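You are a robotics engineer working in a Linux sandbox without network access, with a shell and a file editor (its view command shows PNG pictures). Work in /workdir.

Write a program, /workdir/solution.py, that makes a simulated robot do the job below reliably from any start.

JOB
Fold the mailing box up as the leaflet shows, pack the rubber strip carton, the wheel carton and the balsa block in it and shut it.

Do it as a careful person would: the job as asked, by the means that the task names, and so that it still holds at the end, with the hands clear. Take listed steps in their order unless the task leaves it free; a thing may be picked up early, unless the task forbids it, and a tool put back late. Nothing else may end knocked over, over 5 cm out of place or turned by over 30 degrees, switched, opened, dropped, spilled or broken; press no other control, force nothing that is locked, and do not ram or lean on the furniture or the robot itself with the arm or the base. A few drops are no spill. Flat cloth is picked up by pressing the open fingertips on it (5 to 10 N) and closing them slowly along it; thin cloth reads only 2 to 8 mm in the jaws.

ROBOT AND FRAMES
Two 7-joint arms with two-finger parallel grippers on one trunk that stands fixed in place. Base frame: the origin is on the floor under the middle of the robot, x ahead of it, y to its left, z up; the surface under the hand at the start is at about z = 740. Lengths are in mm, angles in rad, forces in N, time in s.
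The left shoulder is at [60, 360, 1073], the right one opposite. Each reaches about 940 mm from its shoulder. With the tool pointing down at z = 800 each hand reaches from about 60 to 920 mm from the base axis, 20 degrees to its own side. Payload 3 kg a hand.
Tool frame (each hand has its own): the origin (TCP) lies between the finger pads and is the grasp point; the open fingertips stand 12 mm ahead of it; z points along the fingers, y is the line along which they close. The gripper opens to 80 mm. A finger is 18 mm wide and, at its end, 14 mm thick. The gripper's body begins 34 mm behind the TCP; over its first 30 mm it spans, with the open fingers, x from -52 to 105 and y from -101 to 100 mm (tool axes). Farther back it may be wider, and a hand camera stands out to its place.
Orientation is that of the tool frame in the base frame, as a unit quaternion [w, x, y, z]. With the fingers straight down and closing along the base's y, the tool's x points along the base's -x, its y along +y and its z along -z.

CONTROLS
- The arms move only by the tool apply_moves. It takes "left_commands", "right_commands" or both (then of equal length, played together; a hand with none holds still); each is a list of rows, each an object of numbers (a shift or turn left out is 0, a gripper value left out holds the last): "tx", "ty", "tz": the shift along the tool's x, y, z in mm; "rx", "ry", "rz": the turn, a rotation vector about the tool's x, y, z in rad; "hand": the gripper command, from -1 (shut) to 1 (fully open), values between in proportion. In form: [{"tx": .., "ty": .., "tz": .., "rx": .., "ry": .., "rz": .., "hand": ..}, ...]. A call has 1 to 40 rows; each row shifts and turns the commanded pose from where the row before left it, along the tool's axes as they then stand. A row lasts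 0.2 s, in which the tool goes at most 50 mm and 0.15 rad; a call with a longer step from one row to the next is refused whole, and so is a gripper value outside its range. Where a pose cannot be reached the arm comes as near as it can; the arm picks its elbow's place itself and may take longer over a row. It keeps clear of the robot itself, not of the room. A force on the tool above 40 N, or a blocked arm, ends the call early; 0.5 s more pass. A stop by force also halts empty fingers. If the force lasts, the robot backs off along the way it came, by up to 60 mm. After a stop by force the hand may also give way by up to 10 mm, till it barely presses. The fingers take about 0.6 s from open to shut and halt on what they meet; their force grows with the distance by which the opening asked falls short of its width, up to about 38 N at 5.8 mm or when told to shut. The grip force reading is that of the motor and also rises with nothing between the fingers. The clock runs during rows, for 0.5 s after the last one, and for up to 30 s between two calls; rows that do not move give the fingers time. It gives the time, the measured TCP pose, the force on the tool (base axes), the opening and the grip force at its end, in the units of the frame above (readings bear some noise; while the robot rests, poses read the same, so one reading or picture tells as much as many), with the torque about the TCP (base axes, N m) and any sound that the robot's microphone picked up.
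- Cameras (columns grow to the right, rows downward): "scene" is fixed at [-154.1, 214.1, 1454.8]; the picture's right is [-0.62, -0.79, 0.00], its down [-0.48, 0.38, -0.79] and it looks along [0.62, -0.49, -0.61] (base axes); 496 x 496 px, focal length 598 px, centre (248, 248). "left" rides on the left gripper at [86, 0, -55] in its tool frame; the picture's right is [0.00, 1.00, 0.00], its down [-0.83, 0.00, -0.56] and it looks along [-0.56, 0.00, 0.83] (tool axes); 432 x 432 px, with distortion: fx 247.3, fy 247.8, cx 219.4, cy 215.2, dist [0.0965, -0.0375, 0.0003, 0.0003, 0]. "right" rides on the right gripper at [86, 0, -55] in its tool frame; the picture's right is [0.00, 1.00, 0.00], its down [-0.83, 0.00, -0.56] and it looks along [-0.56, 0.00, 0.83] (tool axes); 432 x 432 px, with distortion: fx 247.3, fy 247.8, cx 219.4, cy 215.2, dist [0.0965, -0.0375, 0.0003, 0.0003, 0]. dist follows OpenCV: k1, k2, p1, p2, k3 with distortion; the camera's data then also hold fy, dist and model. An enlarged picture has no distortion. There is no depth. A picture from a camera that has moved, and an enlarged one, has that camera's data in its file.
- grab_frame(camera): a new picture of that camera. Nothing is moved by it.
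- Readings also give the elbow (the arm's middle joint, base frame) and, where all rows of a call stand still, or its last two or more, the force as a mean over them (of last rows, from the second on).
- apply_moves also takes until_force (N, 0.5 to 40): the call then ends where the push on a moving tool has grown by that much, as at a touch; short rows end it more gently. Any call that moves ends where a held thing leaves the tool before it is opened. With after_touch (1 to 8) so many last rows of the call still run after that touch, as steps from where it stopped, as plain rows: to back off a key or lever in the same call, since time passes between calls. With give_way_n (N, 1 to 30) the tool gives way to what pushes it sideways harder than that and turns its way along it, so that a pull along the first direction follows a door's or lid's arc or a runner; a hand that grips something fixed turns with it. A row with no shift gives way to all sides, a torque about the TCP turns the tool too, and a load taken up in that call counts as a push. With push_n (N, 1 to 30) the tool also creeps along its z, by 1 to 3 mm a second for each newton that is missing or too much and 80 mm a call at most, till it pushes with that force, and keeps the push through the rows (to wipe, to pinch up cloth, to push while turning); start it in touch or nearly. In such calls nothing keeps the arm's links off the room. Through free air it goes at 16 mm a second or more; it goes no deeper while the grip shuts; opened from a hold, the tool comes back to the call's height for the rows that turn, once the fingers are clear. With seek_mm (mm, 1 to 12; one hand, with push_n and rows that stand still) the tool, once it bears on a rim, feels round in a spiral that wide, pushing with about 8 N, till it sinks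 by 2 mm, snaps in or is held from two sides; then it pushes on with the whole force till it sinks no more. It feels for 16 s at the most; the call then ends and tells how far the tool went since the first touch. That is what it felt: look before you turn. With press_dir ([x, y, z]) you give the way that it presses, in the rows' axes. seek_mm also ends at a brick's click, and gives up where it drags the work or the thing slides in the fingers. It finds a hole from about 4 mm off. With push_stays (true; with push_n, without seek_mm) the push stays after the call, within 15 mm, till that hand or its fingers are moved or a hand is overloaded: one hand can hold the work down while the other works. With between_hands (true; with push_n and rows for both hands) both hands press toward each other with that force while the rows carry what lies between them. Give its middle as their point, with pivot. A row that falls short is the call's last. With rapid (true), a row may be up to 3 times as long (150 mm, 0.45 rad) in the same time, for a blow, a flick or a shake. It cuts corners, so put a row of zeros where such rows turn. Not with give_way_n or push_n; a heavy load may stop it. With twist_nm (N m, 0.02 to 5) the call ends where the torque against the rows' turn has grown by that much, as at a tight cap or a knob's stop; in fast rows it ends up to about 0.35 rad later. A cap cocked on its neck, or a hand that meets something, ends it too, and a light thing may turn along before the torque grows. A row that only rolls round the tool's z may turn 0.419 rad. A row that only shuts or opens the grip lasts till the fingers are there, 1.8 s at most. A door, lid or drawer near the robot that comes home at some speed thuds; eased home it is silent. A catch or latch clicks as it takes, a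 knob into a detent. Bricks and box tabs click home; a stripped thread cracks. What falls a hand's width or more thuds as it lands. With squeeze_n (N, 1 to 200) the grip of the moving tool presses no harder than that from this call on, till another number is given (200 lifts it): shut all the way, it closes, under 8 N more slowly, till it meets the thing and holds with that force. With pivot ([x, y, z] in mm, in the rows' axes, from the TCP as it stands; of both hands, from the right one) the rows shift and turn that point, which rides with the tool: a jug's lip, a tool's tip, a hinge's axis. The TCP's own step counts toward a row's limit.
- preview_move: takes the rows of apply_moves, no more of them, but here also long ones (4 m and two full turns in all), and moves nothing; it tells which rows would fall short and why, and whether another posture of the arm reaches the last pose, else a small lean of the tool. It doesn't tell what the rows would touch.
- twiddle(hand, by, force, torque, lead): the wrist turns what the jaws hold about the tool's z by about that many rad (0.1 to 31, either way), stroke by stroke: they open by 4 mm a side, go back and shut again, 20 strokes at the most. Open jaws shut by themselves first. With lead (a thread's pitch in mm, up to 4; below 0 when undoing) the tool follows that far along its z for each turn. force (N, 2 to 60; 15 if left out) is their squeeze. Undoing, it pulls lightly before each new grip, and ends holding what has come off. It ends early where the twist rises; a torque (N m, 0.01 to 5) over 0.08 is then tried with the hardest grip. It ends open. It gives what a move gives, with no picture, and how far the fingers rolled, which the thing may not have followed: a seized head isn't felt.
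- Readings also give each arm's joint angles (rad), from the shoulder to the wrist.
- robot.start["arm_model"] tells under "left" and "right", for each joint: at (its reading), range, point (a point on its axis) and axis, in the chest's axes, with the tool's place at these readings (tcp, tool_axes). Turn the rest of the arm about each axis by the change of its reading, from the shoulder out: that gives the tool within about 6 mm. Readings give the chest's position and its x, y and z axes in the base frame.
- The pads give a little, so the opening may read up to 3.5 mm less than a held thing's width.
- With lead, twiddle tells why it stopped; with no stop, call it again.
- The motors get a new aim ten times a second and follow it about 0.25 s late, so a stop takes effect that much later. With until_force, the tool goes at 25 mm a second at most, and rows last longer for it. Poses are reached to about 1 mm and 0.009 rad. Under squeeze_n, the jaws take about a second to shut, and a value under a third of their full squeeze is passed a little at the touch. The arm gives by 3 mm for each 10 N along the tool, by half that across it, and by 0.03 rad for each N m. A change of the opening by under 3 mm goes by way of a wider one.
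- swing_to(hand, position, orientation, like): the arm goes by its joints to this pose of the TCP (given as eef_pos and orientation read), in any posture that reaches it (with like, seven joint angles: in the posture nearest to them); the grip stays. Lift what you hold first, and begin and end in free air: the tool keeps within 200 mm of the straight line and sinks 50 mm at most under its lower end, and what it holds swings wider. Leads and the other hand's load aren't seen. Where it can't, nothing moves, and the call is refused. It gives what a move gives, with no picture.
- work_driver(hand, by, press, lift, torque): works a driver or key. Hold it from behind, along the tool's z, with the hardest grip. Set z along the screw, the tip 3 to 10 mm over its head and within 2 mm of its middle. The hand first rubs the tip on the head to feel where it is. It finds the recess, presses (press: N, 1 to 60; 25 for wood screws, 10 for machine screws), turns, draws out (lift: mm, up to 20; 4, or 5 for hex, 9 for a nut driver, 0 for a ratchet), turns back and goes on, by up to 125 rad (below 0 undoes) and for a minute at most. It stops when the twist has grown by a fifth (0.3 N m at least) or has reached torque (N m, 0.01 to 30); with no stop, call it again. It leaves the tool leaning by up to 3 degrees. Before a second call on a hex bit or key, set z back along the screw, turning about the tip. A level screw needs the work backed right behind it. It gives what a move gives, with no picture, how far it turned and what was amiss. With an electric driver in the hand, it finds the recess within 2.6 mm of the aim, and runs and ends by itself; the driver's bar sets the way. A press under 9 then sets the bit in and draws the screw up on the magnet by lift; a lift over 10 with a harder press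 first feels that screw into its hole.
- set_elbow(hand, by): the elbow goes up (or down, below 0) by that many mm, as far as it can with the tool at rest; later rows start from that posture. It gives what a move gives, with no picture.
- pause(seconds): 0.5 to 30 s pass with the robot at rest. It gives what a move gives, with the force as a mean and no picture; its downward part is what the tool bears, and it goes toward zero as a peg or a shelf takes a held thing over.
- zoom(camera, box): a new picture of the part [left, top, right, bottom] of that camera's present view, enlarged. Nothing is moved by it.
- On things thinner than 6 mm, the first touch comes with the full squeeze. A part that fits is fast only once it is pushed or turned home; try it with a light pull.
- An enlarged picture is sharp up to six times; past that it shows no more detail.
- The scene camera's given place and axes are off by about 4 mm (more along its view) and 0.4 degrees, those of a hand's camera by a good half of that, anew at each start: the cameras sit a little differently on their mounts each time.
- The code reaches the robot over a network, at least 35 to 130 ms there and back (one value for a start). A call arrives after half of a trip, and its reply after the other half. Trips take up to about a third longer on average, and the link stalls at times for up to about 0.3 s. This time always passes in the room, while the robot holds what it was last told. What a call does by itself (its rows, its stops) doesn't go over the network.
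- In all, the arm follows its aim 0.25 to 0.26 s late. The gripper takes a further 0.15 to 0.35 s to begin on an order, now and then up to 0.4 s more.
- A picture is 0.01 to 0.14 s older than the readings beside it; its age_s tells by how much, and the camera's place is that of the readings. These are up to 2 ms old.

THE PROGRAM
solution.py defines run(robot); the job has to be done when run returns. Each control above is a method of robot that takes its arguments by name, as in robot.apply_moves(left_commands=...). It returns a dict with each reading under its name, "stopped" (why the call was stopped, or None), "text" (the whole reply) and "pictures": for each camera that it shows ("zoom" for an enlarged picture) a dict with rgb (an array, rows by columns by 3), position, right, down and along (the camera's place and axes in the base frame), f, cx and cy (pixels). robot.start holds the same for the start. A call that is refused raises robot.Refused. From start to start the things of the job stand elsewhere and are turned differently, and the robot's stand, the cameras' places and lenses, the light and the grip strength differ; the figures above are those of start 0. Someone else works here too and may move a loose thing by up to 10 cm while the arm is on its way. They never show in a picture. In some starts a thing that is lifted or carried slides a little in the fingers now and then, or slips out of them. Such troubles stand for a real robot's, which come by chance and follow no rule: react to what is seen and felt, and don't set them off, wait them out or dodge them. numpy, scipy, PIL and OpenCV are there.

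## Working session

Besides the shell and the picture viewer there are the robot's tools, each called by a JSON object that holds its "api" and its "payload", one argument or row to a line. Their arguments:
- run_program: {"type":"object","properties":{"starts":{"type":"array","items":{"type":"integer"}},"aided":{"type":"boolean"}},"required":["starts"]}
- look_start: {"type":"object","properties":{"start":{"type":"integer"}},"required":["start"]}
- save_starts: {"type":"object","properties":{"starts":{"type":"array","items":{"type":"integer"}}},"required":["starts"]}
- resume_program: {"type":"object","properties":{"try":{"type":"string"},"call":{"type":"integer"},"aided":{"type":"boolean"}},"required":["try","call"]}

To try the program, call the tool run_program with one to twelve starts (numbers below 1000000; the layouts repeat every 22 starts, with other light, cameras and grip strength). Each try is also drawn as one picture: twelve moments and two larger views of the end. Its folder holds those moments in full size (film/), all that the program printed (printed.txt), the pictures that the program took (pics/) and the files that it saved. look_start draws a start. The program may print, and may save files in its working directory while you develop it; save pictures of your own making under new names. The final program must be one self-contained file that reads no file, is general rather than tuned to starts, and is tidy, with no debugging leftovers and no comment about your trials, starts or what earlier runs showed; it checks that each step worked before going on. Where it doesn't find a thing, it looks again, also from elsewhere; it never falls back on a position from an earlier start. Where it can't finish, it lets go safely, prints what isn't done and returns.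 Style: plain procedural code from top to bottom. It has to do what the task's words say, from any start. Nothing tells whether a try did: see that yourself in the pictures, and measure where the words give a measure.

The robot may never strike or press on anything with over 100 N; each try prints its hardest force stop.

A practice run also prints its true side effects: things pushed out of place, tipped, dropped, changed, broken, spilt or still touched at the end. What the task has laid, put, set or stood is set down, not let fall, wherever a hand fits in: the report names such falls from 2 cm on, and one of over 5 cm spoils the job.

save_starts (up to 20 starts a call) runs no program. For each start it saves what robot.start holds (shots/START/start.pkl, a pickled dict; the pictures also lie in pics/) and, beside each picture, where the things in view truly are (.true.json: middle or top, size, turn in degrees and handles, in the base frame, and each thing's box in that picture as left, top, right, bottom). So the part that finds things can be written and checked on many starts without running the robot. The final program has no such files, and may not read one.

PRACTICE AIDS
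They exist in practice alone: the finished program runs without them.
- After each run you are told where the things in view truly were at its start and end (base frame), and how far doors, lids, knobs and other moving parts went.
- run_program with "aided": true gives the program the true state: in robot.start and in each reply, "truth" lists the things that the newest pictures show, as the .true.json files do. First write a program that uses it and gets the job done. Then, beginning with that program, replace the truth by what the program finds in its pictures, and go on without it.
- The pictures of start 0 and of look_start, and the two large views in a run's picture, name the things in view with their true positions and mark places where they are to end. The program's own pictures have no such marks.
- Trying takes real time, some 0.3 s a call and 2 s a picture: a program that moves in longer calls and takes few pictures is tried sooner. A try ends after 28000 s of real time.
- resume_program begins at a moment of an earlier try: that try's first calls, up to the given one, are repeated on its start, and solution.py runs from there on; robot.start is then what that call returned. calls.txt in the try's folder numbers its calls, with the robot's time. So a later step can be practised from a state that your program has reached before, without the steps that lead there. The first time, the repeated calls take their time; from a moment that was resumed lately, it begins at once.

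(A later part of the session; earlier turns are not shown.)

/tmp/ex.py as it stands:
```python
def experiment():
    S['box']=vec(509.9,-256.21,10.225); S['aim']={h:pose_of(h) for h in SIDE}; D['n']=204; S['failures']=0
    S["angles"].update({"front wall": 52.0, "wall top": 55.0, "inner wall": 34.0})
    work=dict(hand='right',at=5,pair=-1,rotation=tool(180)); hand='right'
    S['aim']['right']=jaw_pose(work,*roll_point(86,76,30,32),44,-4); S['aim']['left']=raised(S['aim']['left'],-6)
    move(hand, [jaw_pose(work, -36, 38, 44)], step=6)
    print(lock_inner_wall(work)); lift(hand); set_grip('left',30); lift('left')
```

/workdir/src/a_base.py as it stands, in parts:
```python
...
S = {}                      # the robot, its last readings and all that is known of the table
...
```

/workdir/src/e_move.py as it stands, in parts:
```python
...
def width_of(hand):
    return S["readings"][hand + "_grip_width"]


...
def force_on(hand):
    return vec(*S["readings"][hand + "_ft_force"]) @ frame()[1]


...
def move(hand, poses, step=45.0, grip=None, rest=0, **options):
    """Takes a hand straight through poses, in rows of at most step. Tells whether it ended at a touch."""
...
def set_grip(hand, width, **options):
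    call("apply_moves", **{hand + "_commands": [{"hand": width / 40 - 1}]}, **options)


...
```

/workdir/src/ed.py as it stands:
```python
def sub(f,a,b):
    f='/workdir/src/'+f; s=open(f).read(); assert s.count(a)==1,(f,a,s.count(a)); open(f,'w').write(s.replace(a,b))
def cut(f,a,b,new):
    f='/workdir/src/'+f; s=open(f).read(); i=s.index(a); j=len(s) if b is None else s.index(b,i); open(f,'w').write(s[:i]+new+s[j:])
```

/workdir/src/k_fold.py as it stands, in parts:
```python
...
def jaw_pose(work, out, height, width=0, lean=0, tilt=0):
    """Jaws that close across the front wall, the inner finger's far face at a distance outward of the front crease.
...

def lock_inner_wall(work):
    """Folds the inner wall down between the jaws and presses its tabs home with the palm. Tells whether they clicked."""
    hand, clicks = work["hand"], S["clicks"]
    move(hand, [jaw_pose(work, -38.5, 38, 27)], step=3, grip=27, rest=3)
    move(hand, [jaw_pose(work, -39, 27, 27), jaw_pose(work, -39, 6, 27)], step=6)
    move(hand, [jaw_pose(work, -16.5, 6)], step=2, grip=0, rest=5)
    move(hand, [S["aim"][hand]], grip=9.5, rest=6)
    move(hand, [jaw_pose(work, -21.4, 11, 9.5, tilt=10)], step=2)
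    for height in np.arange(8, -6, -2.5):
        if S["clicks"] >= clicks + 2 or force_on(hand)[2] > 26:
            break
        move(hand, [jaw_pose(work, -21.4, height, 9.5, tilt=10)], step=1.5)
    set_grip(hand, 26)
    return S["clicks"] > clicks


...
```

```bash
cd /workdir/src && cat ../runs/061_start18/log.txt | cut -c1-220; cat ../runs/061_start18/printed.txt | tail; ls ../runs/061_start18 ../runs/061_start18/film; ./lg 058_start18 186 215 171
```

```text
[205 446s]    . r tips [  6.1 -76.9  40.9] F [-0.  -0.8 10. ] w 43.4 | other F [ 0.7  2.6 18.1] | LS90 RS90 LF90 RF94 LB94 RB94 FW91 WT97 IW12 | box off [1.5 2. ] yaw 0.8 z 0 tilt 0
[206 448s]    . r tips [  5.6 -66.8  40. ] F [-0.7 -2.3  7.1] w 26.7 | other F [ 1.2 -0.6 17.5] | LS90 RS90 LF90 RF92 LB94 RB94 FW91 WT98 IW11 | box off [1.1 0. ] yaw -0.2 z 0 tilt 0
[207 450s]    . r tips [  6.8 -66.1   6.1] F [-0.6 -3.   4.9] w 28.1 | other F [-0.3  1.1 17.7] | LS90 RS90 LF90 RF91 LB94 RB94 FW90 WT98 IW56 | box off [1.1 0. ] yaw -0.2 z 0 tilt 0
[208 453s]    . r tips [  5.1 -73.3   7. ] F [-2.2  2.2  3.3] w 16.9 | other F [ 0.1 -0.7 17.2] | LS90 RS88 LF90 RF90 LB94 RB94 FW89 WT76 IW93 | box off [ 0.9 -1. ] yaw -0.2 z 0 tilt 0
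[209 456s]    . r tips [  5.3 -73.7   7.2] F [ 1.1 -1.3  0.4] w 15.5 | other F [ 0.3  0.1 17.4] | LS90 RS88 LF90 RF90 LB94 RB94 FW89 WT74 IW98 | box off [ 0.9 -1. ] yaw -0.2 z 0 tilt 0
[210 458s] STOP apply_moves stopped in row 3 (right hand): the held thing left the tool; the commanded pose is now the measured one
[210 458s]    . r tips [  5.5 -75.5   9.9] F [-0.2 -0.3 -0.5] w 13.2 | other F [-1.6  0.2  2.2] | LS90 RS88 LF90 RF90 LB94 RB94 FW90 WT76 IW103 | box off [1.1 0. ] yaw -0.2 z 0 tilt 0
[210 458s] PRINT Traceback (most recent call last):
  File "solution.py", line 1583, in run
    if 'experiment' in globals(): experiment()
                                  ~~~~~~~~~~^^
  File "solution.py", line 1600, in experiment
    print(lock_inner_wall(work)); lift(hand); set_grip('left',30); lift('left')
          ~~~~~~~~~~~~~~~^^^^^^
  File "solution.py", line 1242, in lock_inner_wall
    move(hand, [jaw_pose(work, -21.4, 11, 9.5, tilt=10)], step=2)
    ~~~~^^^^^^^^^^^^^^^^^^^^^^^^^^^^^^^^^^^^^^^^^^^^^^^^^^^^^^^^^
  File "solution.py", line 450, in move
    raise RuntimeError(f"the {hand} hand did not get through: {reply['stopped'] or 'out of reach'}")
RuntimeError: the right hand did not get through: stopped in row 3 (right hand): the held thing left the tool; the commanded pose is now the measured one

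    print(lock_inner_wall(work)); lift(hand); set_grip('left',30); lift('left')
          ~~~~~~~~~~~~~~~^^^^^^
  File "solution.py", line 1242, in lock_inner_wall
    move(hand, [jaw_pose(work, -21.4, 11, 9.5, tilt=10)], step=2)
    ~~~~^^^^^^^^^^^^^^^^^^^^^^^^^^^^^^^^^^^^^^^^^^^^^^^^^^^^^^^^^
  File "solution.py", line 450, in move
    raise RuntimeError(f"the {hand} hand did not get through: {reply['stopped'] or 'out of reach'}")
RuntimeError: the right hand did not get through: stopped in row 3 (right hand): the held thing left the tool; the commanded pose is now the measured one

t 457.6 LS90 RS88 LF90 RF90 LB94 RB94 FW90 WT76 IW103
../runs/061_start18:
calls.txt
film
film.png
log.txt
pics.pkl
printed.txt
solution.py

../runs/061_start18/film:
00_442s.png
01_442s.png
02_442s.png
03_442s.png
04_442s.png
05_442s.png
06_458s.png
07_458s.png
08_458s.png
09_458s.png
10_458s.png
11_458s.png
186 r [4.6 -199.9 5.3] F [-0.4 0.3 -0.4] w 0.1 | o [0.6 1.7 17.8] | LS90 RS79 LF89 RF88 LB94 RB94 | [0.7 -0.] yaw -0.3
187 r [4.8 -196.6 3.] F [0.3 -1.1 0.2] w 0.1 | o [-0.4 2.2 18.6] | | [0.7 -0.] yaw -0.3
188 r [5.1 -190.8 0.3] F [-0.2 -0.1 0.4] w 0.1 | o [-0.8 1.5 18.6] | | [0.7 -0.] yaw -0.3
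189 r [5. -187.2 1.8] F [0.5 -1.3 1.6] w 0.1 | o [-0.2 0.8 16.8] | | [0.7 -0.] yaw -0.3
190 r [5.6 -186.4 1.6] F [2.1 -8.3 -0.1] w 0.1 | o [-0.7 1.8 19.3] | | [0.7 -0.] yaw -0.3
191 r [5.8 -124.8 78.8] F [0.5 0.5 -0.8] w 0.1 | o [-1.4 3.9 19.1] | FW3 WT8 IW-2 | [0.8 0.9] yaw -0.3
192 r [4.8 -189.2 17.4] F [0.6 -0.9 -0.3] w 0.1 | o [-0. 5.6 19.5] | | [0.7 -0.] yaw -0.3
193 r [4.9 -126.1 74.5] F [-0.2 -0.8 -0.2] w 0.1 | o [-0.2 2.9 19.3] | | [0.7 -0.] yaw -0.3
194 r [4.8 -125.9 74.8] F [0.4 -0.1 0.] w 44.0 | o [-1. 3.2 18.1] | | [0.7 -0.] yaw -0.3
195 r [5.6 -202.2 3.7] F [-0.4 0.1 -0.1] w 0.0 | o [-1.1 3.6 18.9] | | [0.7 -0.] yaw -0.3
196 r [5.3 -197.9 2.6] F [0.3 -0.1 0.1] w 0.0 | o [-0. 1.5 18.] | | [0.7 -0.] yaw -0.3
197 r [5.2 -191.3 0.7] F [0.5 0.2 0.3] w 0.0 | o [-1.7 1.7 18.4] | | [0.7 -0.] yaw -0.3
198 r [5.8 -187.4 0.7] F [0.2 -0.7 0.1] w 0.0 | o [-1.8 2.8 17.6] | | [0.7 -0.] yaw -0.3
199 r [5.2 -185.7 1.8] F [2.7 -4. 0.4] w 0.0 | o [-0.4 2.7 18.8] | | [0.7 -0.] yaw -0.3
200 r [4.7 -123.3 78.6] F [0.3 -1.9 0.] w 0.0 | o [-0.5 2.6 18.1] | LS91 FW55 WT23 IW8 | [0.8 0.9] yaw 0.7 z 2 tilt 1
201 r [5.4 -190.5 14.8] F [0.7 -0.2 0.1] w 0.0 | o [-1.4 2.3 19.] | LS90 FW24 WT11 | [0.8 0.9] yaw 0.7
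202 r [4.6 -125.7 74.6] F [0.1 -1.6 -1.1] w 0.0 | o [-1.4 2. 17.7] | FW57 WT19 IW5 | [0.8 0.9] yaw 0.7
203 r [4.7 -125.4 75.3] F [0.4 -2.8 2.7] w 43.4 | o [-0.7 1.6 17.9] | FW71 WT22 IW7 | [0.8 0.9] yaw 0.7
204 r [5.4 -79.4 47.] F [-0.3 -1.4 7.4] w 43.7 | o [-0.6 2. 18.1] | RS90 LF90 RF97 FW91 WT88 IW10 | [0.8 0.9] yaw 0.7
205 r [4.4 -73. 6.4] F [-0.1 2.6 1.] w 44.2 | o [0.7 2.1 17.6] | RF92 FW90 WT98 IW55 | [0.8 0.9] yaw 0.7
206 r [5. -77.4 6.4] F [-0.7 -2. 3.3] w 8.9 | o [1. -2.3 16.8] | LS89 RS88 RF90 WT71 IW109 | [1.5 -1.2] yaw -0.3
207 r [5. -76.8 5.7] F [-0.4 2.2 -0.9] w 30.4 | o [0.7 -4.3 15.6] | RF89 FW88 IW93 | [1.5 -1.2] yaw -0.3
208 r [4.1 -77.3 59.6] F [0.1 0.3 0.2] w 29.8 | o [-0.6 -2.2 15.8] | LS90 RS79 LF89 RF86 FW50 WT52 IW56 | [0.3 -2.] yaw -0.3
209 r [5. -78.8 53.9] F [-0.6 -3.7 5.9] w 13.3 | o [0.5 -1.7 15.6] | RF88 FW46 WT56 IW51 | [0.5 -1.] yaw -0.3
210 r [5.8 -76.9 47.8] F [-2.9 -2.4 20.1] w 0.4 | o [1.4 -2.7 14.8] | RS88 LF93 RF98 FW35 WT65 IW63 | [0.5 -1.] yaw -0.3
211 r [4.8 -75.2 128.5] F [0.1 0.2 -0.8] w 0.4 | o [1.5 -2.7 14.] | RS79 LF89 RF88 FW40 WT52 IW56 | [0.5 -1.] yaw -0.3
212 l [-95.6 48.4 22.2] F [0.1 -0.3 0.3] w 29.5 | o [0.3 0. -0.3] | LS80 | [0.5 -1.] yaw -0.3
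213 l [-96.8 50.6 132.5] F [-0.3 -0.4 0.3] w 29.5 | o [-0.2 -0.6 0.4] | | [0.5 -1.] yaw -0.3
213 PRINT roll in the front wall: the tabs did not click home
213 go l0@0,45 r-
```

View /workdir/start0/pics/000_scene.png

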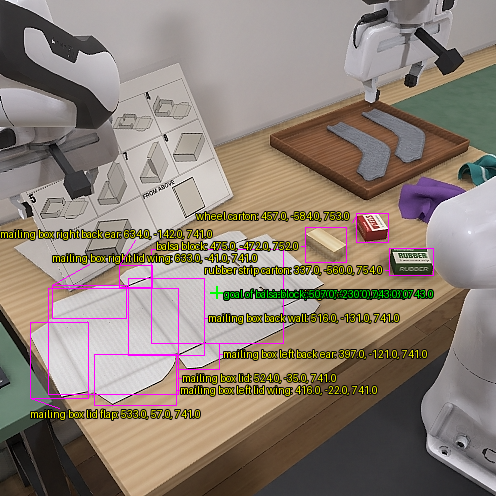

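```bash
cd /workdir/src && for r in ../runs/05[0-8]_*; do if grep -q "roll in" $r/log.txt 2>/dev/null; then echo "== $r"; grep -n "SOUND\|tabs did" $r/log.txt | cut -c1-150 | head -5; fi; done
```

```text
== ../runs/058_start0
238:[241 500s] SOUND heard: click, click
== ../runs/058_start12
== ../runs/058_start13
212:[210 468s] PRINT roll in the front wall: the tabs did not click home
== ../runs/058_start14
243:[255 545s] SOUND heard: click, click
== ../runs/058_start15
== ../runs/058_start16
== ../runs/058_start18
204:[213 459s] PRINT roll in the front wall: the tabs did not click home
== ../runs/058_start19
== ../runs/058_start2
203:[209 469s] PRINT roll in the front wall: the tabs did not click home
== ../runs/058_start20
239:[240 534s] PRINT roll in the front wall: the tabs did not click home
== ../runs/058_start21
```

```bash
cd /workdir/src && ./lg 058_start0 232 245 171; echo; ./lg 058_start14 246 258 171; echo; ./lg 058_start13 199 210 171; echo;  ./lg 058_start2 198 209 171; echo; ./lg 058_start20 229 240 171; grep -l SOUND ../runs/*/log.txt ../runs/*/printed.txt | head -30
```

```text
232 r [-6.5 -187.3 16.7] F [0.3 0.4 -0.4] w 0.0 | o [-1.2 2. 19.4] | LS90 RS81 LF87 RF88 LB93 RB94 FW24 WT11 | [1.9 3.] yaw 0.1
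233 r [-6.6 -126.7 73.6] F [0.2 -1.4 -0.6] w 0.0 | o [-1.5 -0.2 19.2] | FW54 WT19 IW6 | [1.7 4.] yaw 0.1
234 r [-6.4 -126.5 74.4] F [-1.1 -2.8 3.1] w 43.9 | o [-1.4 1.4 18.9] | LF88 FW67 WT23 IW8 | [1.7 4.] yaw 0.1
235 r [-5.4 -77.7 45.9] F [-0.4 0.7 8.2] w 44.0 | o [-1.9 0.6 18.9] | RS90 LF90 RF96 FW90 WT92 IW10 | [1.7 4.] yaw 0.1
236 r [-5.5 -72.5 7.7] F [1.7 5. 6.] w 44.9 | o [-0.5 0.4 19.9] | RF92 WT98 IW58 | [1.7 4.] yaw 0.1
237 r [-6.4 -75.7 8.5] F [-3.1 0.7 11.4] w 8.8 | o [2. -5. 17.9] | LS89 RS88 RF90 WT71 IW109 | [1.7 -0.2] yaw 0.1
238 r [-6.6 -75.7 8.6] F [0.3 -0.5 -0.2] w 30.0 | o [1.9 -4.4 17.9] | WT74 IW105 | [1.7 -0.2] yaw 0.1
239 r [-4.6 -77.6 59.6] F [-0.6 -0.1 0.1] w 30.0 | o [0.7 -4.2 19.] | RB93 WT75 IW104 | [1.7 -0.2] yaw 0.1
240 r [-4. -76.5 52.1] F [-0.5 -0.3 0.4] w 0.0 | o [0.6 -2.9 17.2] | WT76 IW103 | [1.4 0.8] yaw 0.1
241 SOUND heard: click, click
241 r [-4.5 -74.4 48.1] F [-0.8 -1.9 19.5] w 0.0 | o [1.4 -3.7 16.4] | RS89 RF91 FW91 WT84 IW95 | [1.4 0.8] yaw 0.1
242 r [-4.1 -76. 130.4] F [0.8 0.7 -0.6] w 0.0 | o [0.6 -2.5 17.6] | RF90 FW89 | [1.4 0.8] yaw 0.1
243 l [-95.1 49.6 23.5] F [0.1 0.3 0.1] w 29.5 | o [0.2 0.6 0.1] | | [1.4 0.8] yaw 0.1
244 l [-94.7 51.8 130.7] F [0.2 0.3 0.3] w 29.5 | o [-0.1 0.8 0.] | | [1.4 0.8] yaw 0.1
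244 done roll in the front wall cpu 1 LS89 RS89 LF90 RF90 LB93 RB93 FW89 WT84 IW95 [1.4 0.8] yaw 0.1
244 ===== 8 pack the rubber strip carton
244 go r0@0,0 l-

246 r [-4.6 -190.1 16.9] F [0.6 0.3 0.8] w 0.3 | o [0.8 2.4 20.7] | LS78 RS90 LF88 RF89 LB94 RB93 FW25 WT11 | [0.9 0.3] yaw -0.3
247 r [-4.9 -125.1 73.3] F [0.3 -3.3 -0.7] w 0.3 | o [0.3 2.1 19.2] | FW59 WT18 IW5 | [0.9 0.3] yaw -0.3
248 r [-3.7 -125. 75.] F [0.3 -2.2 3.2] w 43.3 | o [0.8 2.9 19.2] | FW72 WT21 IW7 | [0.9 0.3] yaw -0.3
249 r [-3.7 -78.7 48.6] F [1.5 -0.9 6.7] w 43.4 | o [1. 1.7 18.6] | LS88 LF98 RF91 FW91 WT83 IW11 | [0.9 0.3] yaw -0.3
250 r [-4.8 -71.9 7.1] F [0.2 3.9 2.3] w 44.4 | o [0.9 2.2 19.3] | LS91 LF92 FW90 WT98 IW52 | [0.9 0.3] yaw -0.3
251 r [-5.1 -77.9 6.9] F [-2.1 -4.7 3.4] w 9.1 | o [0.5 -0.3 18.7] | LS88 LF90 RF90 WT71 IW109 | [1. -1.9] yaw -0.3
252 r [-5.5 -77.8 7.1] F [0.3 0.4 1.] w 30.4 | o [0.4 -0.6 19.1] | WT75 IW104 | [0.1 -1.5] yaw -0.3
253 r [-3.5 -77.2 58.9] F [0.5 -0.1 -0.6] w 30.4 | o [0.3 -0.9 18.4] | WT76 IW103 | [0.1 -1.5] yaw -0.3
254 r [-4.4 -76.4 52.3] F [0.4 0.3 0.1] w 0.0 | o [-0.7 -0.6 19.2] | | [0.1 -1.5] yaw -0.3
255 SOUND heard: click, click
255 r [-4.6 -75.6 48.7] F [-3.1 -1.2 12.1] w 0.0 | o [0.9 -1.2 17.5] | LS89 WT81 IW98 | [0.1 -1.5] yaw -0.3
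256 r [-5.4 -77.5 129.5] F [-0.5 -1.2 -0.8] w 0.0 | o [-0.9 -0.8 17.5] | FW89 | [0.1 -1.5] yaw -0.3
257 l [96.9 49.4 23.9] F [0.9 0. 0.] w 29.8 | o [-0.5 -1.2 -0.2] | | [0.1 -1.5] yaw -0.3
258 l [94. 51.4 130.9] F [-0.2 -0.2 0.4] w 29.8 | o [0.2 -0.4 0.3] | | [0.1 -1.5] yaw -0.3
258 done roll in the front wall cpu 2 LS89 RS90 LF90 RF90 LB94 RB93 FW89 WT81 IW98 [0.1 -1.5] yaw -0.3
258 ===== 8 pack the rubber strip carton
258 go l-155@0,0 r-

199 r [24.7 -127. 76.3] F [0. -3.8 2.8] w 0.0 | o [-1. 2.2 20.5] | LS89 RS90 LF85 RF86 LB93 RB94 FW37 WT43 IW14 | [0.2 0.5] yaw -0.4
200 r [25. -128.2 77.1] F [-0.9 -1.8 2.2] w 43.8 | o [-1.3 2.4 20.9] | RF87 FW45 WT58 IW13 | [0.2 0.5] yaw -0.4
201 r [24.7 -79.9 49.] F [-3.6 -2. 8.6] w 43.6 | o [-0.5 1.6 21.] | LS90 LF92 RF89 FW73 WT94 IW14 | [0.2 0.5] yaw -0.4
202 r [24.7 -74. 6.3] F [0.5 1.8 0.3] w 44.2 | o [-0.6 2.5 21.] | LS88 LF89 RF90 FW88 WT79 IW75 | [0.5 1.5] yaw -0.4
203 r [24.3 -77.3 5.4] F [-2.5 -1.8 -0.1] w 9.1 | o [-0.2 -1.6 19.2] | RS91 LF90 FW90 WT69 IW111 | [1.4 -2.] yaw 0.6 z 2 tilt 1
204 r [24.5 -75. 7.2] F [-0.7 3.3 -0.1] w 29.9 | o [-0.1 -2. 20.2] | RS90 LF89 FW88 IW94 | [1.8 -1.1] yaw 0.6
205 r [25.3 -76.5 61.] F [0.8 -0.2 -0.4] w 30.0 | o [0.7 -2.8 19.1] | LS80 LF87 RF88 FW48 WT48 IW58 | [0.5 -1.7] yaw 0.6
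206 r [24.8 -76.2 53.6] F [-0. -0.4 3.] w 0.0 | o [-0.3 -2.1 19.7] | LS81 LF88 FW36 WT56 IW64 | [0.8 -0.8] yaw 0.6
207 r [25.1 -75.9 47.4] F [-1.3 -0.7 9.9] w 0.0 | o [-0.7 -2.4 18.7] | LS88 LF95 RF89 FW33 WT57 IW72 | [0.8 -0.8] yaw 0.6
208 r [24. -76.3 129.6] F [-0.1 -0.6 0.4] w 0.0 | o [-0.4 -1.5 19.2] | LF88 RF88 FW37 WT48 IW58 | [0.8 -0.8] yaw 0.6
209 l [97.2 48.7 22.1] F [-0.4 -0.6 0.1] w 29.5 | o [-0.3 0. -0.4] | RS80 | [0.8 -0.8] yaw 0.6
210 l [95.1 51.2 129.6] F [-0.9 0.7 -0.1] w 29.5 | o [0.1 -0.4 0.3] | LS80 | [0.8 -0.8] yaw 0.6
210 PRINT roll in the front wall: the tabs did not click home
210 go r0@0,45 l-

198 r [-6.2 -125.3 73.1] F [-0.5 -2.7 -0.5] w 0.1 | o [-0.1 1.2 17.5] | LS80 RS90 LF86 RF88 LB95 RB92 FW56 WT19 IW6 | [0.9 2.9] yaw -0.6
199 r [-5.1 -125. 75.4] F [-1.6 -0.7 3.4] w 43.3 | o [-0.3 1.7 17.2] | FW70 WT22 IW8 | [0.9 2.9] yaw -0.6
200 r [-4.8 -78.3 48.7] F [0.6 0. 6.4] w 44.0 | o [0.4 0.8 16.5] | LS88 LF94 RF90 FW88 WT86 IW11 | [0.9 2.9] yaw -0.6
201 r [-4.7 -72.7 8.7] F [0.2 2.3 4.2] w 44.1 | o [-1.6 1.1 16.1] | LS91 LF92 FW90 WT98 IW57 | [0.9 2.9] yaw -0.6
202 r [-4.5 -76.9 10.] F [-0.6 -2.5 7.7] w 9.2 | o [-0.1 -3.6 15.2] | LS88 LF90 WT71 IW110 | [1.7 -1.5] yaw 0.4
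203 r [-4. -76.8 9.8] F [-0.8 -0.3 -0.1] w 30.2 | o [-0.7 -3.1 16.6] | WT70 IW108 | [1. -0.2] yaw 0.4
204 r [-7. -74.8 60.1] F [-0.4 0. 0.7] w 30.2 | o [-1.1 -3.5 16.8] | | [1. -0.2] yaw 0.4
205 r [-6.1 -75.2 51.2] F [-0.2 -0.7 -1.3] w 0.2 | o [0.5 -3.2 17.3] | | [1. -0.2] yaw 0.4
206 r [-5.6 -75.4 49.7] F [-8. -1.3 17.3] w 0.2 | o [0. -3.1 15.2] | | [1. -0.2] yaw 0.4
207 r [-5.9 -77.2 130.9] F [-0.1 -0.7 -0.5] w 0.2 | o [-0.6 -2.4 16.7] | | [1. -0.2] yaw 0.4
208 l [97.3 48.6 22.6] F [0. 0.8 -0.8] w 30.0 | o [0.1 -0.6 0.4] | | [1.3 0.7] yaw 0.4
209 l [96.2 47.9 128.7] F [0.6 -0.1 -0.6] w 30.0 | o [-0.1 -0.7 0.4] | | [1.3 0.7] yaw 0.4
209 PRINT roll in the front wall: the tabs did not click home
209 go l90@0,45 r-

229 r [4.4 -124.8 72.] F [-2.5 -2.4 -0.1] w 0.2 | o [-0.4 3.2 16.9] | LS90 RS80 LF88 RF88 LB94 RB95 FW56 WT20 IW6 | [-0.7 2.5] yaw 0.9
230 r [4.8 -125.1 73.9] F [-0.8 -2.7 4.1] w 43.7 | o [-0.7 2.5 16.9] | FW69 WT24 IW8 | [-0.7 2.5] yaw 0.9
231 r [5.1 -79.2 47.2] F [-0.9 0.6 7.3] w 44.2 | o [-1.9 3. 17.3] | RS90 LF90 RF95 FW89 WT89 IW10 | [-0.7 2.5] yaw 0.9
232 r [5. -72.3 6.7] F [0.8 2.5 1.5] w 44.3 | o [-0.4 2.1 15.3] | RS91 RF92 FW90 WT98 IW56 | [0.2 2.] yaw 0.9
233 r [5.1 -76. 6.1] F [1.1 -1.6 2.8] w 8.7 | o [0.9 -0.5 15.3] | RS88 RF90 WT71 IW110 | [-0.9 0.2] yaw -0.1
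234 r [5.1 -75.1 5.4] F [-0.5 2.6 -1.5] w 30.5 | o [0.3 -0.1 15.9] | RF89 FW88 IW94 | [-0.9 0.2] yaw -0.1
235 r [4.9 -76.5 59.5] F [-0.1 0.1 -1.] w 29.8 | o [1.7 -2.3 15.4] | RS80 LF88 RF87 FW51 WT53 IW58 | [-0.5 -1.1] yaw -0.1
236 r [5. -76.4 52.3] F [0.7 0.8 1.9] w 0.1 | o [0.5 -0.7 14.7] | RS83 RF92 FW38 WT60 IW61 | [-0.5 -1.1] yaw -0.1
237 r [5. -75.4 48.1] F [-6.8 1.7 20.] w 0.1 | o [2.5 -2.1 15.9] | RS88 LF89 RF97 FW37 IW67 | [-0.5 -1.1] yaw -0.1
238 r [4.4 -77. 129.4] F [-0.3 0.2 -0.8] w 0.1 | o [1.2 -1.2 14.4] | RS80 LF88 RF88 FW40 WT53 IW58 | [-0.5 -1.1] yaw -0.1
239 l [-97. 48.9 22.9] F [-0.7 0.2 0.3] w 29.6 | o [0.1 -0.3 0.6] | LS81 LF87 | [-0. -0.3] yaw -0.1
240 l [-97.1 50.6 130.8] F [0.6 0.4 -2.] w 29.6 | o [0.7 -0.9 0.1] | | [-0. -0.3] yaw -0.1
240 PRINT roll in the front wall: the tabs did not click home
240 go l-90@0,45 r-
../runs/048_start13/log.txt
../runs/049_start0/log.txt
../runs/058_start0/log.txt
../runs/058_start14/log.txt
../runs/032_start9/printed.txt
../runs/034_start9/printed.txt
```

```bash
cd /workdir/src && sed -n '/^def roll_front_wall/,/^# ------/p' ../runs/058_start18/solution.py; cat ../runs/060_start18/log.txt | cut -c1-200; cat ../runs/059_start18/log.txt | cut -c1-200
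```

```text
def roll_front_wall():
    """Brings the front wall up, rolls its top and the inner wall over the ears and presses the tabs home."""
    chosen = work, hold = get_ready(roll_options)
    hand, clicks = work["hand"], S["clicks"]
    glance(chosen)
    pinch(hold)
    bear_down(hold["hand"], 20)
    move(hand, [side_pose(work, 26, 85), side_pose(work, 26, 35)], grip=0)      # a side that sags lifts its ear into the roll
    move(hand, [side_pose(work, 0, 35)], step=6, rest=5)
    move(hand, [side_pose(work, 16, 40), side_pose(work, 16, 85), jaw_pose(work, 109, 85)])
    raise_front_wall(work)
    S["angles"].update({"front wall": 52.0, "wall top": 55.0, "inner wall": 34.0})
    shapes = (77, 20, 10, 34), (81, 35, 13, 33), (83, 52, 16, 32), (85, 66, 22, 32), (86, 76, 30, 32)
    move(hand, [jaw_pose(work, *roll_point(*shape), 44, lean) for shape, lean in zip(shapes, (4, 4, 0, 0, -4))], step=8)
    move(hand, [jaw_pose(work, out, up, 44) for out, up in ((-37, 34), (-39, 27), (-40, 18), (-40, 6))], step=6)
    move(hand, [jaw_pose(work, -16.3, 6)], step=2, grip=0, rest=5)
    if not 5 < width_of(hand) < 12:
        raise RuntimeError("the inner wall did not fold down")
    set_grip(hand, 30)
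    move(hand, [jaw_pose(work, -16.3, 60)])
    move(hand, [jaw_pose(work, -16.3, 52)], grip=0, rest=3)
    move(hand, [jaw_pose(work, -16.3, 41.5)], step=2, rest=2)
    lift(hand)
    set_grip(hold["hand"], 30)
    lift(hold["hand"])
    if S["clicks"] == clicks:
        raise RuntimeError("the tabs did not click home")
    S["angles"].update({"front wall": 89.0, "wall top": 87.0, "inner wall": 94.0})
    S["angles"].update(dict.fromkeys([*SIDES.values(), EARS[-1, -1], EARS[1, -1]], 89.0))


# ---------------------------------------------------------------- packing
[205 446s]    . r tips [  6.1 -76.9  40.9] F [-0.  -0.8 10. ] w 43.4 | other F [ 0.7  2.6 18.1] | LS90 RS90 LF90 RF94 LB94 RB94 FW91 WT97 IW12 | box off [1.5 2. ] yaw 0.8 z 0 tilt 0
[206 448s]    . r tips [  5.6 -66.8  40. ] F [-0.7 -2.3  7.1] w 26.7 | other F [ 1.2 -0.6 17.5] | LS90 RS90 LF90 RF92 LB94 RB94 FW91 WT98 IW11 | box off [1.1 0. ] yaw -0.2 z 0 tilt 0
[207 450s]    . r tips [  6.3 -66.   11.8] F [-0.  -1.8  4.9] w 28.0 | other F [ 0.1  0.6 17.3] | LS90 RS90 LF90 RF91 LB94 RB94 FW90 WT97 IW55 | box off [1.1 0. ] yaw -0.2 z 0 tilt 0
[208 453s]    . r tips [  5.2 -70.8  11.8] F [-2.5  7.9  3. ] w 22.7 | other F [ 0.8 -1.8 16.9] | LS90 RS90 LF90 RF90 LB94 RB94 FW89 WT95 IW64 | box off [ 0.9 -1. ] yaw -0.2 z 0 tilt 0
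[209 454s]    . r tips [  5.2 -70.9  11.8] F [-4.3  3.3 11.7] w 22.6 | other F [ 0.8 -2.4 16.5] | LS90 RS90 LF90 RF90 LB94 RB94 FW89 WT94 IW65 | box off [ 0.9 -1. ] yaw -0.2 z 0 tilt 0
[210 455s]    . r tips [  5.3 -71.   11.8] F [-5.2  6.4 20.5] w 22.6 | other F [ 0.6 -2.8 15.4] | LS90 RS90 LF90 RF90 LB94 RB94 FW89 WT94 IW66 | box off [ 0.9 -1. ] yaw -0.2 z 0 tilt 0
[211 456s]    . r tips [  5.3 -71.   11.7] F [-9.4  3.9 26.6] w 22.5 | other F [ 2.6 -1.9 14.7] | LS90 RS90 LF90 RF90 LB94 RB94 FW89 WT94 IW66 | box off [ 0.9 -1. ] yaw -0.2 z 0 tilt 0
[212 458s]    . r tips [  5.5 -70.2  12.5] F [-0.9  2.9  0.4] w 26.8 | other F [ 0.9 -1.  16.1] | LS90 RS89 LF90 RF90 LB94 RB94 FW88 WT86 IW71 | box off [ 0.9 -1. ] yaw -0.2 z 0 tilt 0
[212 458s] PRINT False
[213 460s]    . r tips [  5.9 -75.9 131.5] F [ 0.2  0.2 -0.1] w 26.0 | other F [ 0.9 -1.  16.6] | LS90 RS79 LF89 RF88 LB94 RB94 FW51 WT55 IW39 | box off [ 0.9 -1. ] yaw -0.2 z 0 tilt 0
[214 461s]    . l tips [-95.3  48.9  22.5] F [-0.6  0.3 -1. ] w 29.6 | other F [-0.6  1.2 -0.1] | LS80 RS79 LF89 RF88 LB94 RB94 FW51 WT55 IW39 | box off [1.1 0. ] yaw -0.2 z 0 tilt 0
[215 463s]    . l tips [-95.2  49.8 128.4] F [ 0.3 -0.8  0.2] w 29.6 | other F [-0.3 -0.3 -0.4] | LS80 RS79 LF89 RF88 LB94 RB94 FW51 WT55 IW39 | box off [1.1 0. ] yaw -0.2 z 0 tilt 0
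[205 446s]    . r tips [  5.7 -77.3  39.3] F [ 0.6  0.2 12.2] w 43.7 | other F [ 0.7  3.6 18.4] | LS90 RS91 LF90 RF94 LB94 RB94 FW91 WT98 IW18 | box off [1.5 2. ] yaw 0.8 z 0 tilt 0
[206 448s]    . r tips [  5.3 -67.4  37.6] F [ 0.4 -1.2  6.8] w 26.7 | other F [ 1.2 -0.3 17.2] | LS90 RS91 LF90 RF92 LB94 RB94 FW91 WT98 IW18 | box off [1.1 0. ] yaw -0.2 z 0 tilt 0
[207 450s]    . r tips [  4.7 -67.1   8.7] F [ 1.1 -1.   4.6] w 28.1 | other F [ 0.3 -1.  18.9] | LS90 RS90 LF90 RF90 LB94 RB94 FW90 WT98 IW57 | box off [1.1 0. ] yaw -0.2 z 0 tilt 0
[208 452s]    . r tips [  2.7 -72.2   8.8] F [-5.   7.6  1.7] w 24.7 | other F [ 1.1 -3.5 15.5] | LS90 RS90 LF90 RF90 LB94 RB94 FW89 WT96 IW62 | box off [ 0.6 -2.9] yaw -1.2 z 0 tilt 0
[209 453s]    . r tips [  2.9 -72.3   8.7] F [-5.7  7.   9.8] w 25.1 | other F [ 2.2 -3.6 16.2] | LS90 RS90 LF90 RF90 LB94 RB94 FW89 WT96 IW62 | box off [ 0.6 -2.9] yaw -1.2 z 0 tilt 0
[210 454s]    . r tips [  4.1 -72.    7.2] F [-4.   9.2 13.1] w 25.5 | other F [ 1.6 -4.5 16.1] | LS90 RS90 LF90 RF90 LB94 RB94 FW89 WT96 IW63 | box off [ 0.6 -2.9] yaw -1.2 z 0 tilt 0
[211 455s]    . r tips [  4.5 -71.8   5.4] F [-3.1  9.6 17.2] w 25.3 | other F [ 1.9 -4.1 15.5] | LS90 RS90 LF90 RF90 LB94 RB94 FW89 WT96 IW63 | box off [ 0.6 -2.9] yaw -1.2 z 0 tilt 0
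[212 456s]    . r tips [  4.8 -71.8   4.2] F [-5.7  8.4 19.5] w 25.4 | other F [ 1.7 -4.8 14.7] | LS90 RS90 LF90 RF90 LB94 RB94 FW89 WT96 IW63 | box off [ 0.6 -2.9] yaw -1.2 z 0 tilt 0
[213 457s]    . r tips [  5.  -71.8   4.1] F [-4.3  7.2 25.4] w 25.4 | other F [ 1.6 -5.2 15.1] | LS90 RS90 LF90 RF90 LB94 RB94 FW89 WT95 IW64 | box off [ 0.6 -2.9] yaw -1.2 z 0 tilt 0
[214 458s]    . r tips [  5.1 -71.8   4.1] F [-6.2  8.4 30.8] w 25.3 | other F [ 1.5 -4.6 14.8] | LS90 RS90 LF90 RF90 LB94 RB94 FW89 WT95 IW64 | box off [ 0.6 -2.9] yaw -1.2 z 0 tilt 0
[215 460s]    . r tips [  5.8 -71.7   4.8] F [-0.1  0.2  1.4] w 23.8 | other F [ 1.  -4.  14.9] | LS90 RS89 LF90 RF90 LB94 RB94 FW89 WT91 IW70 | box off [ 0.6 -2.9] yaw -1.2 z 1 tilt 0
[215 460s] PRINT False
[216 462s]    . r tips [  5.2 -75.5 125.1] F [-0.2  0.2 -0.3] w 26.4 | other F [ 1.1 -2.6 14.3] | LS90 RS79 LF89 RF88 LB94 RB94 FW51 WT56 IW37 | box off [ 0.9 -1. ] yaw -0.2 z 0 tilt 0
[217 463s]    . l tips [-95.   48.2  22.5] F [ 0.  -0.3  0.3] w 29.9 | other F [0.2 0.1 0.5] | LS80 RS79 LF89 RF88 LB94 RB94 FW51 WT56 IW37 | box off [ 0.9 -1. ] yaw -0.2 z 0 tilt 0
[218 465s]    . l tips [-96.5  51.3 123.9] F [ 0.1 -0.1  0.1] w 29.9 | other F [ 0.3 -0.9 -0.4] | LS80 RS79 LF89 RF88 LB94 RB94 FW51 WT56 IW37 | box off [ 0.9 -1. ] yaw -0.2 z 0 tilt 0
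```

```bash
cd /workdir/src && python3 - <<'E'
exec(open('ed.py').read())
cut('k_fold.py','def lock_inner_wall','def roll_front_wall','''def lock_inner_wall(work):
    """Folds the inner wall down between the jaws and presses its tabs home with the palm. Tells whether they clicked."""
    hand, clicks = work["hand"], S["clicks"]
    move(hand, [jaw_pose(work, out, up, 44) for out, up in ((-39, 27), (-40, 18), (-40, 6))], step=6)
    move(hand, [jaw_pose(work, -16.3, 6)], step=2, grip=0, rest=5)
    move(hand, [jaw_pose(work, -16.3, 8, tilt=10)], step=2, squeeze_n=12)
    for height in np.arange(5.5, -6, -2.5):
        if S["clicks"] >= clicks + 2 or force_on(hand)[2] > 26:
            break
        move(hand, [jaw_pose(work, -16.3, height, tilt=10)], step=1.5)
    set_grip(hand, 26, squeeze_n=200)
    return S["clicks"] > clicks


''')
E
./mkd ../runs/058_start18/state07.pkl /tmp/ex.py
```

```text
resume at call 159 after fold in the right back ear
```

{"api": "resume_program", "payload": {
  "try": "058_start18",
  "call": 204,
  "aided": true
}}

```text
start 18: the program ran to its end; ended at 460 s after 11 calls; force stops 0; side effects: none; picture: runs/062_start18/film.png
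truly, at the start (base frame, mm): mailing box middle [481.0, -321.0, 741.0], turned -12.0 degrees; rubber strip carton middle [644.0, -500.0, 754.0], turned 96.0 degrees; mailing box inside top [481.0, -319.0, 743.0], turned -12.0 degrees; wheel carton middle [350.0, -562.0, 753.0], turned -170.0 degrees; balsa block middle [571.0, -578.0, 752.0], turned 75.0 degrees; mailing box lid flap middle [543.0, -37.0, 741.0], turned to 0.0 degrees (shut 90.0, open 0.0); mailing box left lid wing middle [418.0, -101.0, 741.0], turned to 0.0 degrees (shut 90.0, open 0.0); mailing box lid middle [524.0, -127.0, 741.0], turned to 0.0 degrees (shut 90.0, open 0.0); mailing box inner wall middle [448.0, -471.0, 741.0], turned to 0.0 degrees (shut 90.0, open 0.0); mailing box wall top middle [454.0, -446.0, 741.0], turned to -0.0 degrees (shut 90.0, open 0.0); mailing box front wall middle [459.0, -421.0, 741.0], turned to -0.0 degrees (shut 90.0, open 0.0); mailing box back wall middle [503.0, -222.0, 741.0], turned to -0.0 degrees (shut 90.0, open 0.0); mailing box left back ear middle [387.0, -197.0, 741.0], turned to 0.0 degrees (shut 90.0, open 0.0); mailing box right lid wing middle [631.0, -148.0, 741.0], turned to 0.0 degrees (shut 90.0, open 0.0); mailing box left front ear middle [343.0, -397.0, 741.0], turned to -0.0 degrees (shut 90.0, open 0.0); mailing box right front ear middle [575.0, -448.0, 741.0], turned to -0.0 degrees (shut 90.0, open 0.0)
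truly, at the end (base frame, mm): mailing box middle [512.0, -255.0, 741.0], turned 11.0 degrees; rubber strip carton middle [644.0, -500.0, 754.0], turned 96.0 degrees; mailing box inside top [512.0, -253.0, 743.0], turned 11.0 degrees; wheel carton middle [350.0, -562.0, 753.0], turned -170.0 degrees; balsa block middle [571.0, -578.0, 752.0], turned 75.0 degrees; mailing box wall top middle [526.0, -330.0, 787.0], turned to 80.3 degrees (shut 90.0, open 0.0); mailing box inner wall middle [525.0, -326.0, 766.0], turned to 98.6 degrees (shut 90.0, open 0.0); mailing box front wall middle [527.0, -333.0, 764.0], turned to 89.4 degrees (shut 90.0, open 0.0); mailing box left back ear middle [428.0, -195.0, 764.0], turned to 93.5 degrees (shut 90.0, open 0.0); mailing box left side middle [417.0, -273.0, 764.0], turned to 89.4 degrees (shut 90.0, open 0.0); mailing box right front ear middle [593.0, -317.0, 765.0], turned to 89.6 degrees (shut 90.0, open 0.0); mailing box left front ear middle [459.0, -342.0, 764.0], turned to 89.6 degrees (shut 90.0, open 0.0); mailing box right side middle [607.0, -237.0, 764.0], turned to 88.7 degrees (shut 90.0, open 0.0); mailing box back wall middle [493.0, -155.0, 742.0], turned to 0.0 degrees (shut 90.0, open 0.0); mailing box right back ear middle [569.0, -169.0, 764.0], turned to 93.8 degrees (shut 90.0, open 0.0); mailing box left lid wing middle [368.0, -77.0, 742.0], turned to 0.1 degrees (shut 90.0, open 0.0)
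truly, parts that move: mailing box lid flap turns from 90 (shut) to 0 (open) degrees: 0 at the start, 0 to 0 on the way, 0 at the end; mailing box left lid wing turns from 90 (shut) to 0 (open) degrees: 0 at the start, 0 to 0.1 on the way, 0.1 at the end; mailing box lid turns from 90 (shut) to 0 (open) degrees: 0 at the start, -0.2 to 0 on the way, -0 at the end; mailing box inner wall turns from 90 (shut) to 0 (open) degrees: 0 at the start, 0 to 108.4 on the way, 98.6 at the end; mailing box wall top turns from 90 (shut) to 0 (open) degrees: -0 at the start, -0 to 97.4 on the way, 80.3 at the end; mailing box front wall turns from 90 (shut) to 0 (open) degrees: -0 at the start, -0 to 90.6 on the way, 89.4 at the end; mailing box back wall turns from 90 (shut) to 0 (open) degrees: -0 at the start, -0 to 0.2 on the way, 0 at the end; mailing box left back ear turns from 90 (shut) to 0 (open) degrees: 0 at the start, 0 to 93.5 on the way, 93.5 at the end
[212] True
t 459.5 LS89 RS89 LF90 RF90 LB94 RB94 FW89 WT80 IW99
```

```bash
cd /workdir/src && ./lg $(ls ../runs | tail -1) 0 999 171
```

```text
205 r [6.1 -76.9 40.9] F [-0. -0.8 10.] w 43.4 | o [0.7 2.6 18.1] | LS90 RS90 LF90 RF94 LB94 RB94 FW91 WT97 IW12 | [1.5 2.] yaw 0.8
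206 r [5.1 -71.6 6.7] F [-0.2 2.7 1.5] w 44.4 | o [0.8 1.2 17.6] | RS91 RF92 FW90 IW55 | [1.5 2.] yaw 0.8
207 r [5.7 -76.1 5.8] F [0.7 -1.8 1.9] w 9.1 | o [-0.2 -0.5 17.7] | RS88 RF90 WT72 IW108 | [1.1 0.] yaw -0.2
208 r [5. -74.9 6.2] F [-3.1 1.1 -1.4] w 9.2 | o [0.6 -1.6 16.4] | WT75 IW106 | [2.3 0.8] yaw 0.8
209 r [5.1 -75. 6.1] F [-3.8 0.9 2.7] w 9.2 | o [1.1 -1.9 15.3] | IW105 | [2.3 0.8] yaw 0.8
210 r [5.1 -74.9 6.] F [-6.7 1.3 11.3] w 9.2 | o [2. -1.8 16.] | LS89 RS89 WT76 IW104 | [2.3 0.8] yaw 0.8
211 SOUND heard: click, click
211 r [5.4 -75. 5.6] F [-5.9 -2.7 14.9] w 9.3 | o [0.8 -2.2 15.4] | WT80 IW100 | [2.3 0.8] yaw 0.8
212 r [5.1 -74.9 5.8] F [0.1 0.1 0.] w 26.2 | o [0.8 -1.5 16.3] | FW89 IW99 | [2.3 0.8] yaw 0.8
212 PRINT True
213 r [5.7 -76.5 131.9] F [0.5 0. 0.2] w 26.2 | o [1.7 -0.6 15.2] | | [2.3 0.8] yaw 0.8
214 l [-94.8 49. 22.4] F [0.5 0.5 -0.4] w 30.0 | o [0.6 0.3 -0.8] | | [2.3 0.8] yaw 0.8
215 l [-95.5 49.5 128.] F [0.7 -0.9 0.9] w 30.0 | o [0.6 0.3 0.4] | | [2.3 0.8] yaw 0.8
```

```bash
cd /workdir/src && python3 - <<'E'
exec(open('ed.py').read())
sub('k_fold.py','''    for height in np.arange(5.5, -6, -2.5):
        if S["clicks"] >= clicks + 2 or force_on(hand)[2] > 26:
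            break
        move(hand, [jaw_pose(work, -16.3, height, tilt=10)], step=1.5)
''','''    for height in np.arange(3, -9, -2):
        if force_on(hand)[2] < 22:
            move(hand, [jaw_pose(work, -16.3, height, tilt=10)], step=1.5)
''')
E
./mkd ../runs/058_start18/state07.pkl /tmp/ex.py
```

```text
resume at call 159 after fold in the right back ear
```

{"api": "resume_program", "payload": {
  "try": "058_start18",
  "call": 204,
  "aided": true
}}

```text
start 18: the program ran to its end; ended at 460 s after 11 calls; force stops 0; side effects: none; picture: runs/063_start18/film.png
truly, at the start (base frame, mm): mailing box middle [481.0, -321.0, 741.0], turned -12.0 degrees; rubber strip carton middle [644.0, -500.0, 754.0], turned 96.0 degrees; mailing box inside top [481.0, -319.0, 743.0], turned -12.0 degrees; wheel carton middle [350.0, -562.0, 753.0], turned -170.0 degrees; balsa block middle [571.0, -578.0, 752.0], turned 75.0 degrees; mailing box lid flap middle [543.0, -37.0, 741.0], turned to 0.0 degrees (shut 90.0, open 0.0); mailing box left lid wing middle [418.0, -101.0, 741.0], turned to 0.0 degrees (shut 90.0, open 0.0); mailing box lid middle [524.0, -127.0, 741.0], turned to 0.0 degrees (shut 90.0, open 0.0); mailing box inner wall middle [448.0, -471.0, 741.0], turned to 0.0 degrees (shut 90.0, open 0.0); mailing box wall top middle [454.0, -446.0, 741.0], turned to -0.0 degrees (shut 90.0, open 0.0); mailing box front wall middle [459.0, -421.0, 741.0], turned to -0.0 degrees (shut 90.0, open 0.0); mailing box back wall middle [503.0, -222.0, 741.0], turned to -0.0 degrees (shut 90.0, open 0.0); mailing box left back ear middle [387.0, -197.0, 741.0], turned to 0.0 degrees (shut 90.0, open 0.0); mailing box right lid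 wing middle [631.0, -148.0, 741.0], turned to 0.0 degrees (shut 90.0, open 0.0); mailing box left front ear middle [343.0, -397.0, 741.0], turned to -0.0 degrees (shut 90.0, open 0.0); mailing box right front ear middle [575.0, -448.0, 741.0], turned to -0.0 degrees (shut 90.0, open 0.0)
truly, at the end (base frame, mm): mailing box middle [512.0, -256.0, 741.0], turned 10.0 degrees; rubber strip carton middle [644.0, -500.0, 754.0], turned 96.0 degrees; mailing box inside top [511.0, -254.0, 743.0], turned 10.0 degrees; wheel carton middle [350.0, -562.0, 753.0], turned -170.0 degrees; balsa block middle [571.0, -578.0, 752.0], turned 75.0 degrees; mailing box wall top middle [525.0, -331.0, 788.0], turned to 70.2 degrees (shut 90.0, open 0.0); mailing box inner wall middle [524.0, -326.0, 767.0], turned to 106.5 degrees (shut 90.0, open 0.0); mailing box front wall middle [525.0, -334.0, 764.0], turned to 89.6 degrees (shut 90.0, open 0.0); mailing box left back ear middle [428.0, -195.0, 764.0], turned to 93.5 degrees (shut 90.0, open 0.0); mailing box left side middle [416.0, -273.0, 764.0], turned to 89.4 degrees (shut 90.0, open 0.0); mailing box right front ear middle [592.0, -318.0, 765.0], turned to 89.7 degrees (shut 90.0, open 0.0); mailing box left front ear middle [458.0, -342.0, 764.0], turned to 89.6 degrees (shut 90.0, open 0.0); mailing box right side middle [607.0, -239.0, 764.0], turned to 88.2 degrees (shut 90.0, open 0.0); mailing box back wall middle [494.0, -156.0, 742.0], turned to 0.0 degrees (shut 90.0, open 0.0); mailing box right back ear middle [569.0, -170.0, 765.0], turned to 93.8 degrees (shut 90.0, open 0.0); mailing box left lid wing middle [369.0, -77.0, 742.0], turned to 0.2 degrees (shut 90.0, open 0.0)
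truly, parts that move: mailing box lid flap turns from 90 (shut) to 0 (open) degrees: 0 at the start, 0 to 0 on the way, 0 at the end; mailing box left lid wing turns from 90 (shut) to 0 (open) degrees: 0 at the start, 0 to 0.2 on the way, 0.2 at the end; mailing box lid turns from 90 (shut) to 0 (open) degrees: 0 at the start, -0.2 to 0 on the way, -0 at the end; mailing box inner wall turns from 90 (shut) to 0 (open) degrees: 0 at the start, 0 to 106.8 on the way, 106.5 at the end; mailing box wall top turns from 90 (shut) to 0 (open) degrees: -0 at the start, -0 to 97.6 on the way, 70.2 at the end; mailing box front wall turns from 90 (shut) to 0 (open) degrees: -0 at the start, -0 to 90.6 on the way, 89.6 at the end; mailing box back wall turns from 90 (shut) to 0 (open) degrees: -0 at the start, -0 to 0.3 on the way, 0 at the end; mailing box left back ear turns from 90 (shut) to 0 (open) degrees: 0 at the start, 0 to 93.5 on the way, 93.5 at the end
[212] False
t 460.2 LS89 RS88 LF90 RF90 LB94 RB94 FW90 WT70 IW106
```

```bash
cd /workdir/src && ./lg $(ls ../runs | tail -1) 0 999 171; nproc
```

```text
205 r [5.9 -76.4 40.5] F [0. -0.4 10.9] w 43.4 | o [0.3 3.2 18.7] | LS90 RS91 LF90 RF94 LB94 RB94 FW91 WT98 IW13 | [1.5 2.] yaw 0.8
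206 r [5.1 -70.8 6.] F [0.1 1.3 2.4] w 44.4 | o [0.4 1.2 17.3] | RF92 FW90 IW53 | [1.3 1.] yaw 0.8
207 r [5.4 -74.1 5.6] F [2.2 -1.4 -0.5] w 15.6 | o [-1.1 -0.1 18.8] | RS88 RF90 FW89 WT74 IW97 | [0.9 -1.] yaw -0.2
208 r [5.3 -75.1 6.9] F [-1.2 1.6 -2.7] w 11.2 | o [1. -3.1 16.2] | FW90 WT70 IW106 | [2.1 -0.2] yaw -0.2
209 r [5.3 -75.2 6.6] F [-4.6 -0.2 9.7] w 11.1 | o [1. -4.6 14.4] | LS89 IW107 | [2.1 -0.2] yaw -0.2
210 r [5.4 -75.2 6.6] F [-6.4 -1. 16.1] w 11.5 | o [1.9 -3.5 15.5] | | [2.1 -0.2] yaw -0.2
211 r [5.5 -75.2 6.5] F [-9.3 -0.9 23.3] w 11.5 | o [1.7 -4.4 15.3] | | [2.1 -0.2] yaw -0.2
212 r [6. -75.7 6.6] F [-1.1 1.1 3.7] w 26.1 | o [-0. -2.8 15.4] | | [2.1 -0.2] yaw -0.2
212 PRINT False
213 r [5.8 -75.6 131.4] F [0.6 0.4 -0.5] w 26.1 | o [0.9 -3.3 14.9] | LS90 | [2.1 -0.2] yaw -0.2
214 l [-95. 49.2 22.7] F [-0.7 0.6 0.2] w 29.6 | o [0.1 -0.4 -0.6] | LS89 IW106 | [2.1 -0.2] yaw -0.2
215 l [-96.1 49.9 128.2] F [0.7 -0.5 0.9] w 29.6 | o [-0.6 0.8 0.4] | | [2.1 -0.2] yaw -0.2
2
```

```bash
cd /workdir/src && python3 - <<'E'
exec(open('ed.py').read())
cut('k_fold.py','def lock_inner_wall','def roll_front_wall','''def lock_inner_wall(work):
    """Folds the inner wall down between the jaws and presses its tabs home with the palm. Tells whether they clicked."""
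    hand, clicks = work["hand"], S["clicks"]
    move(hand, [jaw_pose(work, out, up, 44) for out, up in ((-39, 27), (-40, 18), (-40, 6))], step=6)
    for _ in range(3):
        for height in (6, 8, 10, 12):           # a slight pull upward eases the tabs along the bottom
            move(hand, [jaw_pose(work, -16.3, height)], step=2, grip=0, rest=4, squeeze_n=200)
            if width_of(hand) < 9.8:
                break
        move(hand, [jaw_pose(work, -16.3, 7, tilt=10)], step=2, squeeze_n=12)
        for height in np.arange(3, -9, -2):
            if force_on(hand)[2] < 22:
                move(hand, [jaw_pose(work, -16.3, height, tilt=10)], step=1.5)
        if S["clicks"] > clicks:
            break
    set_grip(hand, 26, squeeze_n=200)
    return S["clicks"] > clicks


''')
E
./mkd ../runs/058_start18/state07.pkl /tmp/ex.py
```

```text
resume at call 159 after fold in the right back ear
```

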